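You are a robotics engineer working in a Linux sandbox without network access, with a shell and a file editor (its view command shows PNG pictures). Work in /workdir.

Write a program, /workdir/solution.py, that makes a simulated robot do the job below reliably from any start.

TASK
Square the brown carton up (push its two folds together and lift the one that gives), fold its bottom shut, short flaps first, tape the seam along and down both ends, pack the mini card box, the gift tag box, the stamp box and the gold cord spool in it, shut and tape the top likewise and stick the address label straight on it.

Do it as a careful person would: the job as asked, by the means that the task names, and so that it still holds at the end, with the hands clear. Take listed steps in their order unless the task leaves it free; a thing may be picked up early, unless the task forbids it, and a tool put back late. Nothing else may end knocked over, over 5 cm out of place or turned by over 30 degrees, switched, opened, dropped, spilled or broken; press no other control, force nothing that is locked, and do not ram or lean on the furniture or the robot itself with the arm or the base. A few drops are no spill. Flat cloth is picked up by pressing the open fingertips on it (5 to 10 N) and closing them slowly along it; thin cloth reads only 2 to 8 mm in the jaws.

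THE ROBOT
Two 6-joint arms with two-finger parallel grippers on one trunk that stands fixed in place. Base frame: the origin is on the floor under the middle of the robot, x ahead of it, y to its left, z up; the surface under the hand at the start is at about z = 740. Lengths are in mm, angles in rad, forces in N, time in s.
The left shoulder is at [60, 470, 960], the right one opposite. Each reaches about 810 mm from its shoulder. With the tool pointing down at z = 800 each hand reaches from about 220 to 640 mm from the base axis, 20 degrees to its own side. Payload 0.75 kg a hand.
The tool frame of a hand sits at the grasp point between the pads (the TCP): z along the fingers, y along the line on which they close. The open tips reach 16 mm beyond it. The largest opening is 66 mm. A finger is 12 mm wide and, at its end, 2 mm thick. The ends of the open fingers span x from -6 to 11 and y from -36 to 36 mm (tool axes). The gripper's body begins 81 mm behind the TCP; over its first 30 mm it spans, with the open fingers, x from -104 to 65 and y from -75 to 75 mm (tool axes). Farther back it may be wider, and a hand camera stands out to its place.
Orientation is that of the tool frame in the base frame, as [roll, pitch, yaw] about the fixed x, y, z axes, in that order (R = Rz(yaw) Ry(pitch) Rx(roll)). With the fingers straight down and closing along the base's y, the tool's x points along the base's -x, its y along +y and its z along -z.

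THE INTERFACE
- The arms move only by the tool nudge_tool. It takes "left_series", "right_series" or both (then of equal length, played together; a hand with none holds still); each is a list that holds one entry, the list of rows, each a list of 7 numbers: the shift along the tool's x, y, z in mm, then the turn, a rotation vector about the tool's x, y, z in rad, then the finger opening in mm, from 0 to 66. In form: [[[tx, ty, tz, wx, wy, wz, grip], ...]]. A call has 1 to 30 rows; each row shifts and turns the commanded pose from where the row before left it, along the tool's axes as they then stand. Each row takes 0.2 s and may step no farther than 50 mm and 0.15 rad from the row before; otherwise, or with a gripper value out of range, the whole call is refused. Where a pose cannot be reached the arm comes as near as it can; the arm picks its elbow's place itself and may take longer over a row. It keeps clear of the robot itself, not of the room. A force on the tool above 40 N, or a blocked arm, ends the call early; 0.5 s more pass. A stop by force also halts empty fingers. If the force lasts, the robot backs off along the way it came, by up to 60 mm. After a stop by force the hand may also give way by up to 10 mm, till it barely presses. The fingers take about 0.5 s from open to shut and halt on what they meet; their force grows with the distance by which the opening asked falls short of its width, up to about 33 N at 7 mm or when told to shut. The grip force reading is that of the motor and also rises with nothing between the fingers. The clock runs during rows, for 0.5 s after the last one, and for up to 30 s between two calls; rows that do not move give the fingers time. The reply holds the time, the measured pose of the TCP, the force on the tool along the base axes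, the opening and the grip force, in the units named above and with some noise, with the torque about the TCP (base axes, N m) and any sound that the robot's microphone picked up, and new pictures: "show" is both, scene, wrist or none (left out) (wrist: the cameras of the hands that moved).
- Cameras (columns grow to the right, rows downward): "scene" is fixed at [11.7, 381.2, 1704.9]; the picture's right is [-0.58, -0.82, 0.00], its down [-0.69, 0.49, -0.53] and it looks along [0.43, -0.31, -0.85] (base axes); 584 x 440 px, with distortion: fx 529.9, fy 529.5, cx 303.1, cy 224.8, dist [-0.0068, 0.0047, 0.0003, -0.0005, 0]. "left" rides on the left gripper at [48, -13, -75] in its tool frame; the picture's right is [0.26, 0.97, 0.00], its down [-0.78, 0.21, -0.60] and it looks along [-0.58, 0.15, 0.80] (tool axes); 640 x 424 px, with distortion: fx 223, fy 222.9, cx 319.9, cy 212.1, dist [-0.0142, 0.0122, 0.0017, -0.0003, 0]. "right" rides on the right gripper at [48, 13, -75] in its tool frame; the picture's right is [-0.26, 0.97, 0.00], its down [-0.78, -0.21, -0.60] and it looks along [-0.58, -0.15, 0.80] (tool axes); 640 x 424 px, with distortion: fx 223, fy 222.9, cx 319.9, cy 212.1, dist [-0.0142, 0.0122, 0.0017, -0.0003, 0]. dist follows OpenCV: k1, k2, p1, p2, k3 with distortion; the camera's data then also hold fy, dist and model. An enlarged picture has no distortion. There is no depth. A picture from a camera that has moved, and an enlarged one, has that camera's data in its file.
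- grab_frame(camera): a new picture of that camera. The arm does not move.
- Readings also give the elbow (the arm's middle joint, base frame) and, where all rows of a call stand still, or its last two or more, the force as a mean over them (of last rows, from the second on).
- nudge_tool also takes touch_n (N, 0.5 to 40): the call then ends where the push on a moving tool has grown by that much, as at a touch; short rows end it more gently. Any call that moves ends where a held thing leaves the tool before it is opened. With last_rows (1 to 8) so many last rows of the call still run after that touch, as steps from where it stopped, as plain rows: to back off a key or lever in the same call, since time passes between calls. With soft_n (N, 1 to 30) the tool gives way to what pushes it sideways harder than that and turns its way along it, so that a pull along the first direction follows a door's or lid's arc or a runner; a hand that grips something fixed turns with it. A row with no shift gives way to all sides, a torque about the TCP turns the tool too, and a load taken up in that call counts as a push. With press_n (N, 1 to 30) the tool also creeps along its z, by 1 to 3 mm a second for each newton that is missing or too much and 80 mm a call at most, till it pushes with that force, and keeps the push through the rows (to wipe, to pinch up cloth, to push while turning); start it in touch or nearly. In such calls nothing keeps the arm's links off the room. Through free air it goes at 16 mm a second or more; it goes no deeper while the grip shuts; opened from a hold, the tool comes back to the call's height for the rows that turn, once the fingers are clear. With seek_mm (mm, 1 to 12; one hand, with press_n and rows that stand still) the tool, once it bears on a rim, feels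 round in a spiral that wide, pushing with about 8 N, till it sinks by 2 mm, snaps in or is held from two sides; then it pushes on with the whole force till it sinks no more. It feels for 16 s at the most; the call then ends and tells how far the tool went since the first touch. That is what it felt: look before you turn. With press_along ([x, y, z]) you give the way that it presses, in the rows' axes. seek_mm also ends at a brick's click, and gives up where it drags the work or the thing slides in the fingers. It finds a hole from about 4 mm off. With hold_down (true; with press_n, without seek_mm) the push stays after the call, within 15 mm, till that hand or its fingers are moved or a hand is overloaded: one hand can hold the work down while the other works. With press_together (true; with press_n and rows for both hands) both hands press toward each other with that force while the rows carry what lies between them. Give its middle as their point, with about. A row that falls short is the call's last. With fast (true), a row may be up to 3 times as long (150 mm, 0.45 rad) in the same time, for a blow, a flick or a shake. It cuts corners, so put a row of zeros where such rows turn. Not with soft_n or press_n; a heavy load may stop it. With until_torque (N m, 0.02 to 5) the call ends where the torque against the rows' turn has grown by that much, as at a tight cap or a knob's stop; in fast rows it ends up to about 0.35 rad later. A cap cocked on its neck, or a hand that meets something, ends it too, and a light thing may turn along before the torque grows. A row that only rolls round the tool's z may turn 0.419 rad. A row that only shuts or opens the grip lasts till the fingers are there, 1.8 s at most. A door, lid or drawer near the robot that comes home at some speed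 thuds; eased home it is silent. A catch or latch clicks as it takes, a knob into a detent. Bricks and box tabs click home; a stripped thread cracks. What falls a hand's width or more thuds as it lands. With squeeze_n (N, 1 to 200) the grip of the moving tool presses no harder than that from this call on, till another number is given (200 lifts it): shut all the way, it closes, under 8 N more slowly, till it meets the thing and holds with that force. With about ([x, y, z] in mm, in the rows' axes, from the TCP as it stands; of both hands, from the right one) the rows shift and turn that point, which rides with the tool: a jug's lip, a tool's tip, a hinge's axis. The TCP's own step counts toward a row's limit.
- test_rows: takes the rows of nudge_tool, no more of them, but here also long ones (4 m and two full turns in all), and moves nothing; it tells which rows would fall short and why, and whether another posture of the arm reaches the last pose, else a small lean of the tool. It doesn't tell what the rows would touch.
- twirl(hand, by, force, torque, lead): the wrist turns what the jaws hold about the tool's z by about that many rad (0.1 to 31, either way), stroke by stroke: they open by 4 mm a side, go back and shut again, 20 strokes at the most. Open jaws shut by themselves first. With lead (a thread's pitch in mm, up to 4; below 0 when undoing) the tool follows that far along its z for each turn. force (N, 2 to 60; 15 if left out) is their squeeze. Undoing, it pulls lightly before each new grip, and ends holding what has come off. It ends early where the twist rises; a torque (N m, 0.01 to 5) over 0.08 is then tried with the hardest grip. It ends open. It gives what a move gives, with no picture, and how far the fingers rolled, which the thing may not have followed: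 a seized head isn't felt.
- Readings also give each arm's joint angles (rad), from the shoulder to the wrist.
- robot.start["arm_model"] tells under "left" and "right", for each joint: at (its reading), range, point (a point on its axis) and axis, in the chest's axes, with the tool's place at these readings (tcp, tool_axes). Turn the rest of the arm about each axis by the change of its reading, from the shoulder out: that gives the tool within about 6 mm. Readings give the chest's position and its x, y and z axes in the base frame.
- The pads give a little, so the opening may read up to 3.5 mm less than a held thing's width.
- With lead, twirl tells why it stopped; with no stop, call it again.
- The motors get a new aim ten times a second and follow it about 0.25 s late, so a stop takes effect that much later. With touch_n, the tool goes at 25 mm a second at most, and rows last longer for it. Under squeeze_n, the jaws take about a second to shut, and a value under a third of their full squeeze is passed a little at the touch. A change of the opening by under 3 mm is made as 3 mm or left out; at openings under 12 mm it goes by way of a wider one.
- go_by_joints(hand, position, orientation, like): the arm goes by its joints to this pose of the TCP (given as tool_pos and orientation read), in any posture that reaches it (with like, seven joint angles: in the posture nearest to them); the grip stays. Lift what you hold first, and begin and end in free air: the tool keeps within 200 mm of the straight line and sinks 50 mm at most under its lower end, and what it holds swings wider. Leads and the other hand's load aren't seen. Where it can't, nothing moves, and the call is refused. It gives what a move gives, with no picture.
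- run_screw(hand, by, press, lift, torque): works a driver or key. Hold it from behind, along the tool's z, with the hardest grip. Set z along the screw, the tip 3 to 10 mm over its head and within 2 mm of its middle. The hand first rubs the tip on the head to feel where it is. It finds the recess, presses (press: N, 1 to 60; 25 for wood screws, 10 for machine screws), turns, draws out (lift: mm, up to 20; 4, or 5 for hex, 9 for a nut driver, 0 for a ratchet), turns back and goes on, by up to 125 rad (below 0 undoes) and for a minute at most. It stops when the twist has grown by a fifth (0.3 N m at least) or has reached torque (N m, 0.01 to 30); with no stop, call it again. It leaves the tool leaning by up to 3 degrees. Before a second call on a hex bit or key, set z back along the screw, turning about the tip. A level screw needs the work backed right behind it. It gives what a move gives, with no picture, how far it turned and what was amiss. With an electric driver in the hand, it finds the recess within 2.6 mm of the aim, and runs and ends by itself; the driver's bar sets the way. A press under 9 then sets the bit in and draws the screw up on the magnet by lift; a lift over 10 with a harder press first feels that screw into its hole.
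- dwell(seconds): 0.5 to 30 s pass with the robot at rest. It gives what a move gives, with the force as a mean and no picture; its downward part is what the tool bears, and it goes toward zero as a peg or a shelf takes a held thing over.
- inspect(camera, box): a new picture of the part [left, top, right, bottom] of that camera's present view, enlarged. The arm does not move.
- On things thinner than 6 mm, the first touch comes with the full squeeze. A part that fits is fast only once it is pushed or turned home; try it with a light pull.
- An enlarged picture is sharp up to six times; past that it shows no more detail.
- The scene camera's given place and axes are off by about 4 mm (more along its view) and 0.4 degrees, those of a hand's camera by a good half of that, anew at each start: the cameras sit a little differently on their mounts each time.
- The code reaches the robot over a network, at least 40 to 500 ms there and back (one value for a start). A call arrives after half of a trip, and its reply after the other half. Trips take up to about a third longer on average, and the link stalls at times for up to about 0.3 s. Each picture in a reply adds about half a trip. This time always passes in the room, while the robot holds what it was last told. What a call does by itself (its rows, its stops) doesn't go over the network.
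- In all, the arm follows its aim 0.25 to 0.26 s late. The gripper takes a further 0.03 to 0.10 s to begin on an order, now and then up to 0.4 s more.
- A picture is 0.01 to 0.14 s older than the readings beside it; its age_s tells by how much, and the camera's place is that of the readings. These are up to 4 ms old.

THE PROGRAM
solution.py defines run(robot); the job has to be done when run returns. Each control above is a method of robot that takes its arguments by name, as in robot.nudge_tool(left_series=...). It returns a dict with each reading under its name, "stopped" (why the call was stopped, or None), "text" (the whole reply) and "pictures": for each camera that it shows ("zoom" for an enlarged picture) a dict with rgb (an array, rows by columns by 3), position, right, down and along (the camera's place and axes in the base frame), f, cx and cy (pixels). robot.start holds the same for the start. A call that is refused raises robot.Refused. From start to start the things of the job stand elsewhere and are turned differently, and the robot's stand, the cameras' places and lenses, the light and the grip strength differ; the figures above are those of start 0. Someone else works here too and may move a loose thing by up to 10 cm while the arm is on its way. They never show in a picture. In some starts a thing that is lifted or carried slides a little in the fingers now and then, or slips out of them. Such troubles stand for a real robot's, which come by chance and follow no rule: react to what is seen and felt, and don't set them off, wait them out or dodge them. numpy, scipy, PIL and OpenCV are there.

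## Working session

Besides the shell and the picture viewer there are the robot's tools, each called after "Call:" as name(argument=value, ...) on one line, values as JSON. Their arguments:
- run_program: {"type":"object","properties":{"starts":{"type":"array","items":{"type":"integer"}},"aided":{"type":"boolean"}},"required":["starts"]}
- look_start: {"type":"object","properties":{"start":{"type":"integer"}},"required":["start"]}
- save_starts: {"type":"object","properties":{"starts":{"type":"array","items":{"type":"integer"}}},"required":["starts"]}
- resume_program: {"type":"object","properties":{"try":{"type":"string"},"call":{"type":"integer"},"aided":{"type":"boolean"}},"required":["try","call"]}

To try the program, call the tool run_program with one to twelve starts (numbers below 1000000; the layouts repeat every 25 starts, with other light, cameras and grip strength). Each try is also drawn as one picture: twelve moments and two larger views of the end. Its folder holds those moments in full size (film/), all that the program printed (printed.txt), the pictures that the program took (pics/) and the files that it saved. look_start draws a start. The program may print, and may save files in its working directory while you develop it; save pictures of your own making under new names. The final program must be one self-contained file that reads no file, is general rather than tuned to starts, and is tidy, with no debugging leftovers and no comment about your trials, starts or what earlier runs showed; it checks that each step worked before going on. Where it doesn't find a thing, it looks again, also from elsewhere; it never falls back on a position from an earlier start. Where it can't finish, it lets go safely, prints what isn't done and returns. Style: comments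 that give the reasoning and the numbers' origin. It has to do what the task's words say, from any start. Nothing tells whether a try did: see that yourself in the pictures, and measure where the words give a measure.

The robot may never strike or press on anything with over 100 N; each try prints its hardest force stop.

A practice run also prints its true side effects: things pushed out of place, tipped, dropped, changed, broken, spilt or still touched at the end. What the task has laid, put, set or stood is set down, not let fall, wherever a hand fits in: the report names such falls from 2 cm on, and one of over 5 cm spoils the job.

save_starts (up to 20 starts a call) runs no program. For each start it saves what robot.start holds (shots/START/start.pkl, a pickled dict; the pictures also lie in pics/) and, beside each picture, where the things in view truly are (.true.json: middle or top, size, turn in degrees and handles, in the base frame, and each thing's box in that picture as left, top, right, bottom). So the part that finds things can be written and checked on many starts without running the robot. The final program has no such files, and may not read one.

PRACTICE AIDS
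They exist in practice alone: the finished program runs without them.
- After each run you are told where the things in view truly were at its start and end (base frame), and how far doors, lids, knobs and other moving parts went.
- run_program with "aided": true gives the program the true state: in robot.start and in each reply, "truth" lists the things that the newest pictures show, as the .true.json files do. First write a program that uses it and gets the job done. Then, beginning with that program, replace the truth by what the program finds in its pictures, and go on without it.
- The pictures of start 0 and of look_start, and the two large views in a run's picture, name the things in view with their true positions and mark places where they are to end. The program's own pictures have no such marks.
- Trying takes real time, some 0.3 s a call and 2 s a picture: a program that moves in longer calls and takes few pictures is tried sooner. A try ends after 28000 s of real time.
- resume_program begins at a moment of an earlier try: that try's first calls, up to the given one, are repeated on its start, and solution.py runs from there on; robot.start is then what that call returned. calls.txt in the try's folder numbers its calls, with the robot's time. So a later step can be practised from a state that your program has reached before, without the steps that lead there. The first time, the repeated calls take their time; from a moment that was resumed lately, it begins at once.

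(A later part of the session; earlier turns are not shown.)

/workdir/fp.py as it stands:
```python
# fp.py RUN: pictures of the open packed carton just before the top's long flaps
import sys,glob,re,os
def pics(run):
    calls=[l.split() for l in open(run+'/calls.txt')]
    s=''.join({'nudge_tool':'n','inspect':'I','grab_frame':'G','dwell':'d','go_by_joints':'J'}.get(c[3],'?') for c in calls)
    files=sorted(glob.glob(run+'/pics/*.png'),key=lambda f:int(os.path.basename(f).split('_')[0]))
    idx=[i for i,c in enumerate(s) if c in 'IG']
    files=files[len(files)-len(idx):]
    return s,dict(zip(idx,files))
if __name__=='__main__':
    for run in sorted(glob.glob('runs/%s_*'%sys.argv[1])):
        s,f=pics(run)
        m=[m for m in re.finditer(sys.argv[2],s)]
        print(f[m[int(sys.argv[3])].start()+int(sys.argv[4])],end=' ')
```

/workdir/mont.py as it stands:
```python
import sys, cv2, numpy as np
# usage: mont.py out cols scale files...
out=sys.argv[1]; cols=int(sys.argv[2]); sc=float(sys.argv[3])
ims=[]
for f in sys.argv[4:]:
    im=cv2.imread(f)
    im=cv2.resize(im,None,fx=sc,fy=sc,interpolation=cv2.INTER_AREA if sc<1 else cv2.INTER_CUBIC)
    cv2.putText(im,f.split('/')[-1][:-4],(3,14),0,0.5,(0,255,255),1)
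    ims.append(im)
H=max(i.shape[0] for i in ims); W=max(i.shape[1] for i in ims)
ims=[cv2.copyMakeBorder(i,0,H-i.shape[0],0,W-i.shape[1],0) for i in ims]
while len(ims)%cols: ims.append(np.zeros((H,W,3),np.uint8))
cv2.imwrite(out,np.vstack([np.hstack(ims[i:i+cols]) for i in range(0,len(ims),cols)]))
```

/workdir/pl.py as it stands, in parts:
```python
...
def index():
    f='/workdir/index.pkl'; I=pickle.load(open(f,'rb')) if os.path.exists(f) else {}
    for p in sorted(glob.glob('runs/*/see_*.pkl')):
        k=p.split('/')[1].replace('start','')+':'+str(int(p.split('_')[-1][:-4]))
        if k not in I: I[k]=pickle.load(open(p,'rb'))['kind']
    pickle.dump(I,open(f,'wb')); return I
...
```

View /workdir/v/b.png

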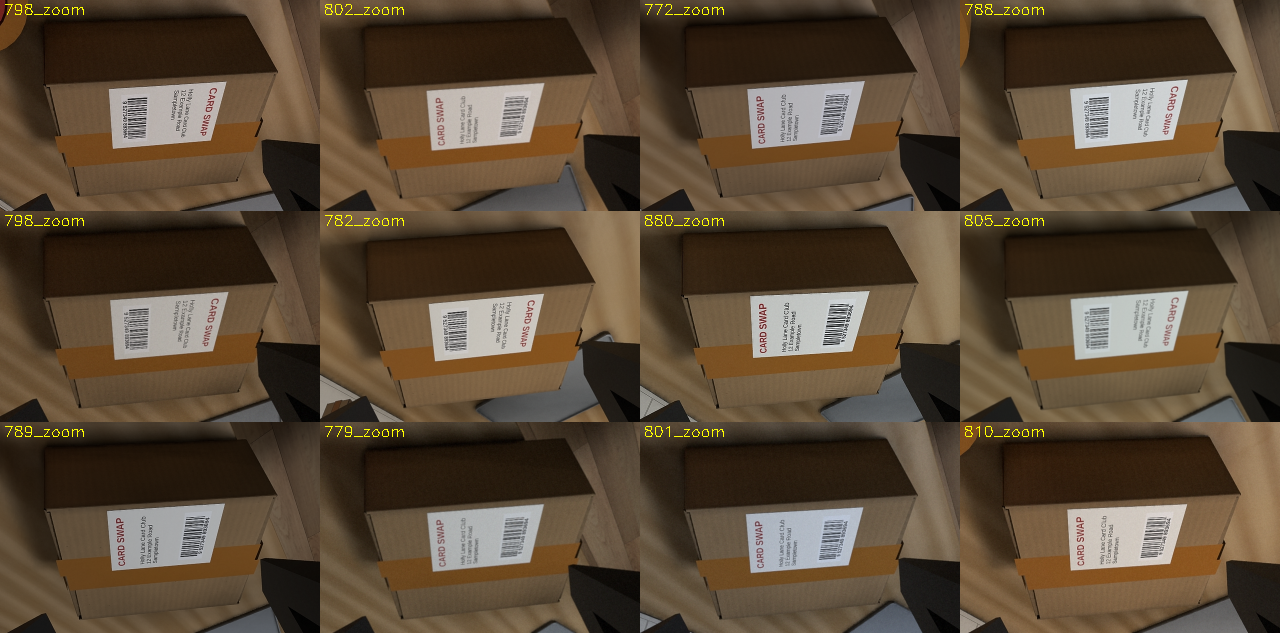

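View /workdir/v/f.png

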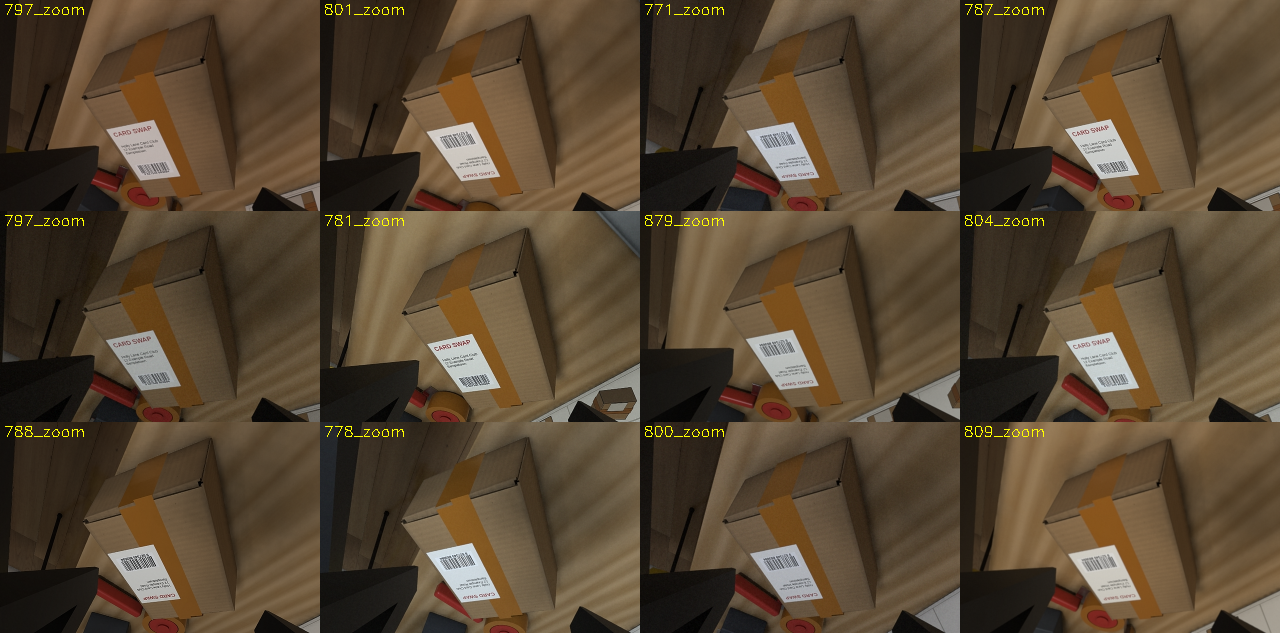

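View /workdir/v/c.png

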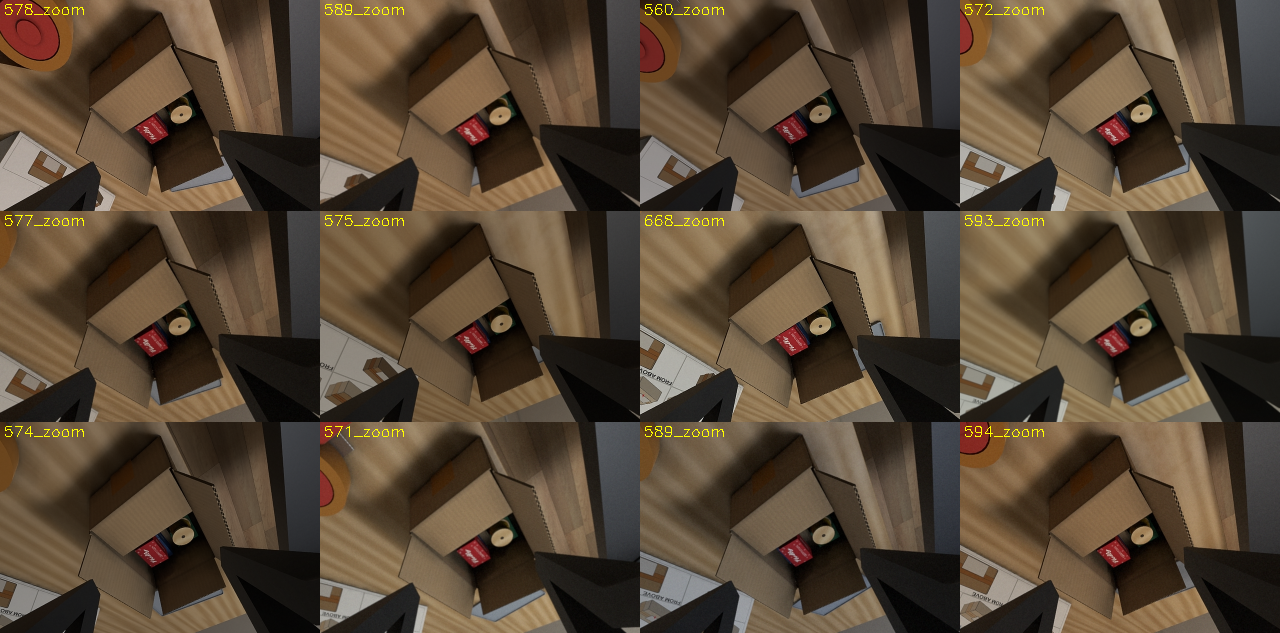

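```bash
cd /workdir && python3 - <<'E'
import glob,re,subprocess
from fp import pics
out=[]
for run in sorted(glob.glob('runs/131_*')):
    s,f=pics(run); m=list(re.finditer(r'JnnIII',s))[-1]; out.append(f[m.start()+4])
subprocess.run(['python3','mont.py','v/e.png','4','0.5']+out)
s,f=pics('runs/131_start371'); out=[]
for m in list(re.finditer(r'JnnIIIn(n)IInGII',s))[:2]: out+= [f[m.start(1)+1],f[m.start(1)+2]]
i=s.index('JJnGIInnIIInnII'); out+=[f[i-9],f[i+13],f[i+14]]
i=s.index('IIInnIInGIInnnnnGIInJ'); out=[f[i+5]]+out
subprocess.run(['python3','mont.py','v/a.png','4','0.5']+out)
E
cmp solution.py runs/131_start365/solution.py && echo same file; grep -n -E "open\(|pickle|NOTE|truth" solution.py | head; sed -n 1,36p solution.py
```

```text
same file
"""Erect a carton, tape its bottom, pack four goods in it, shut and tape its top, and label it.

The arms are soft and their readings are off by degrees, so they are first calibrated against the cameras. From then
on a model of the carton, fitted to the edges in the pictures, tells after each step what it needs next:

    square up - stand up - flare the long flaps - crease the short, then the long flaps - tape -
    roll over - stand up - flare - pack - crease - tape - label

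Every grip and push is chosen from many candidates, as the one that keeps the arms clear of their stops, of each other
and of the things around.

Lengths are in mm, forces in N, speeds in mm/s, and angles in rad unless they are said to be in degrees. The things'
sizes are measured in enlarged pictures, and forces by how far the joints yield. Clearances allow for the 3 to 5 mm by
which a calibrated hand still misses. Fixed places on the table are never where a thing is taken to be: they are the
middle of a search, or where the arms have the most room to work on the carton.
"""
import copy
from collections import Counter, namedtuple
from itertools import product

import cv2
import numpy as np
from scipy.optimize import least_squares
from scipy.spatial.distance import cdist
from scipy.spatial.transform import Rotation

# ---------------------------------------------------------------------------
# Geometry. A pose is a 4 x 4 matrix, in the base frame unless said otherwise.
# ---------------------------------------------------------------------------
X, Y, Z = np.eye(3)
HERE = np.eye(4)
DEG = np.pi / 180
HANDS = ("left", "right")
CAMERAS = HANDS + ("scene",)
```

View /workdir/v/e.png

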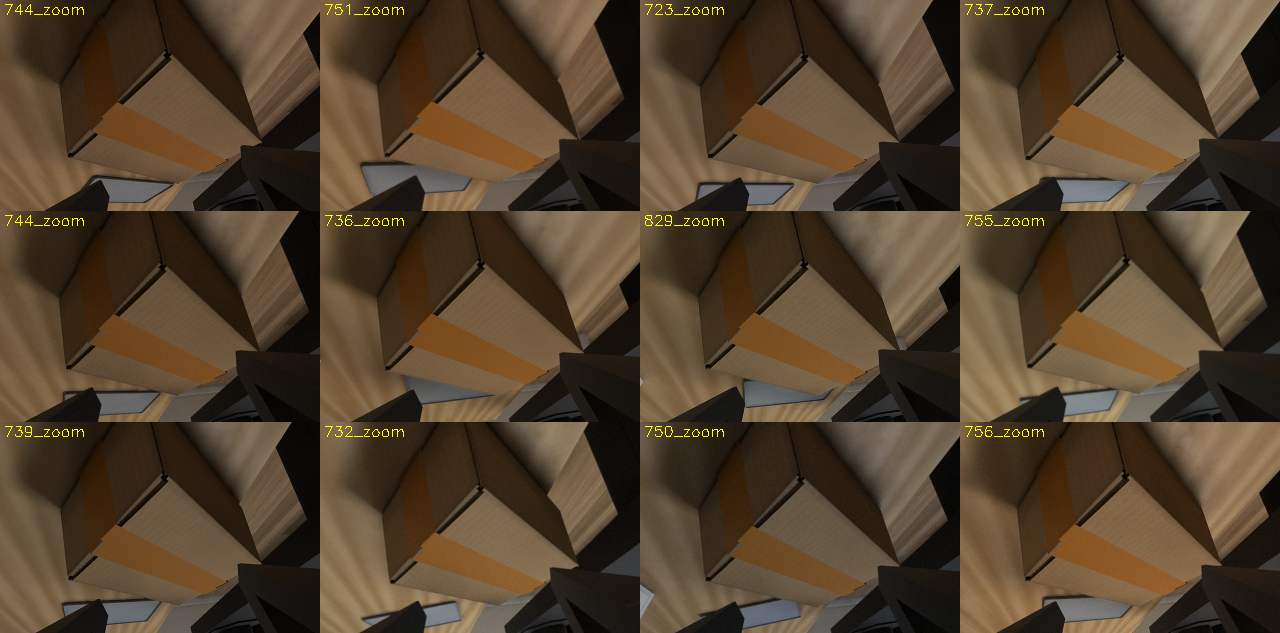

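View /workdir/v/a.png

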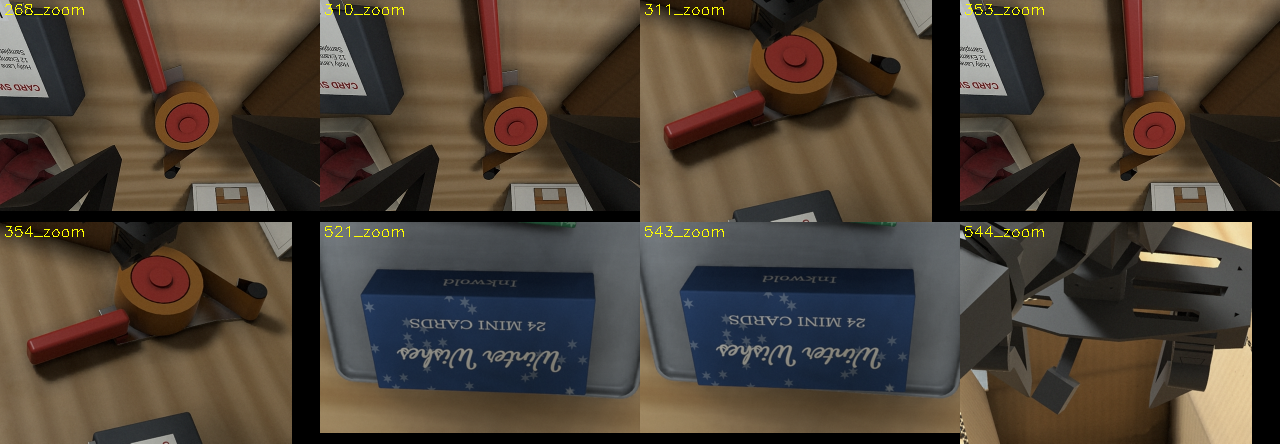

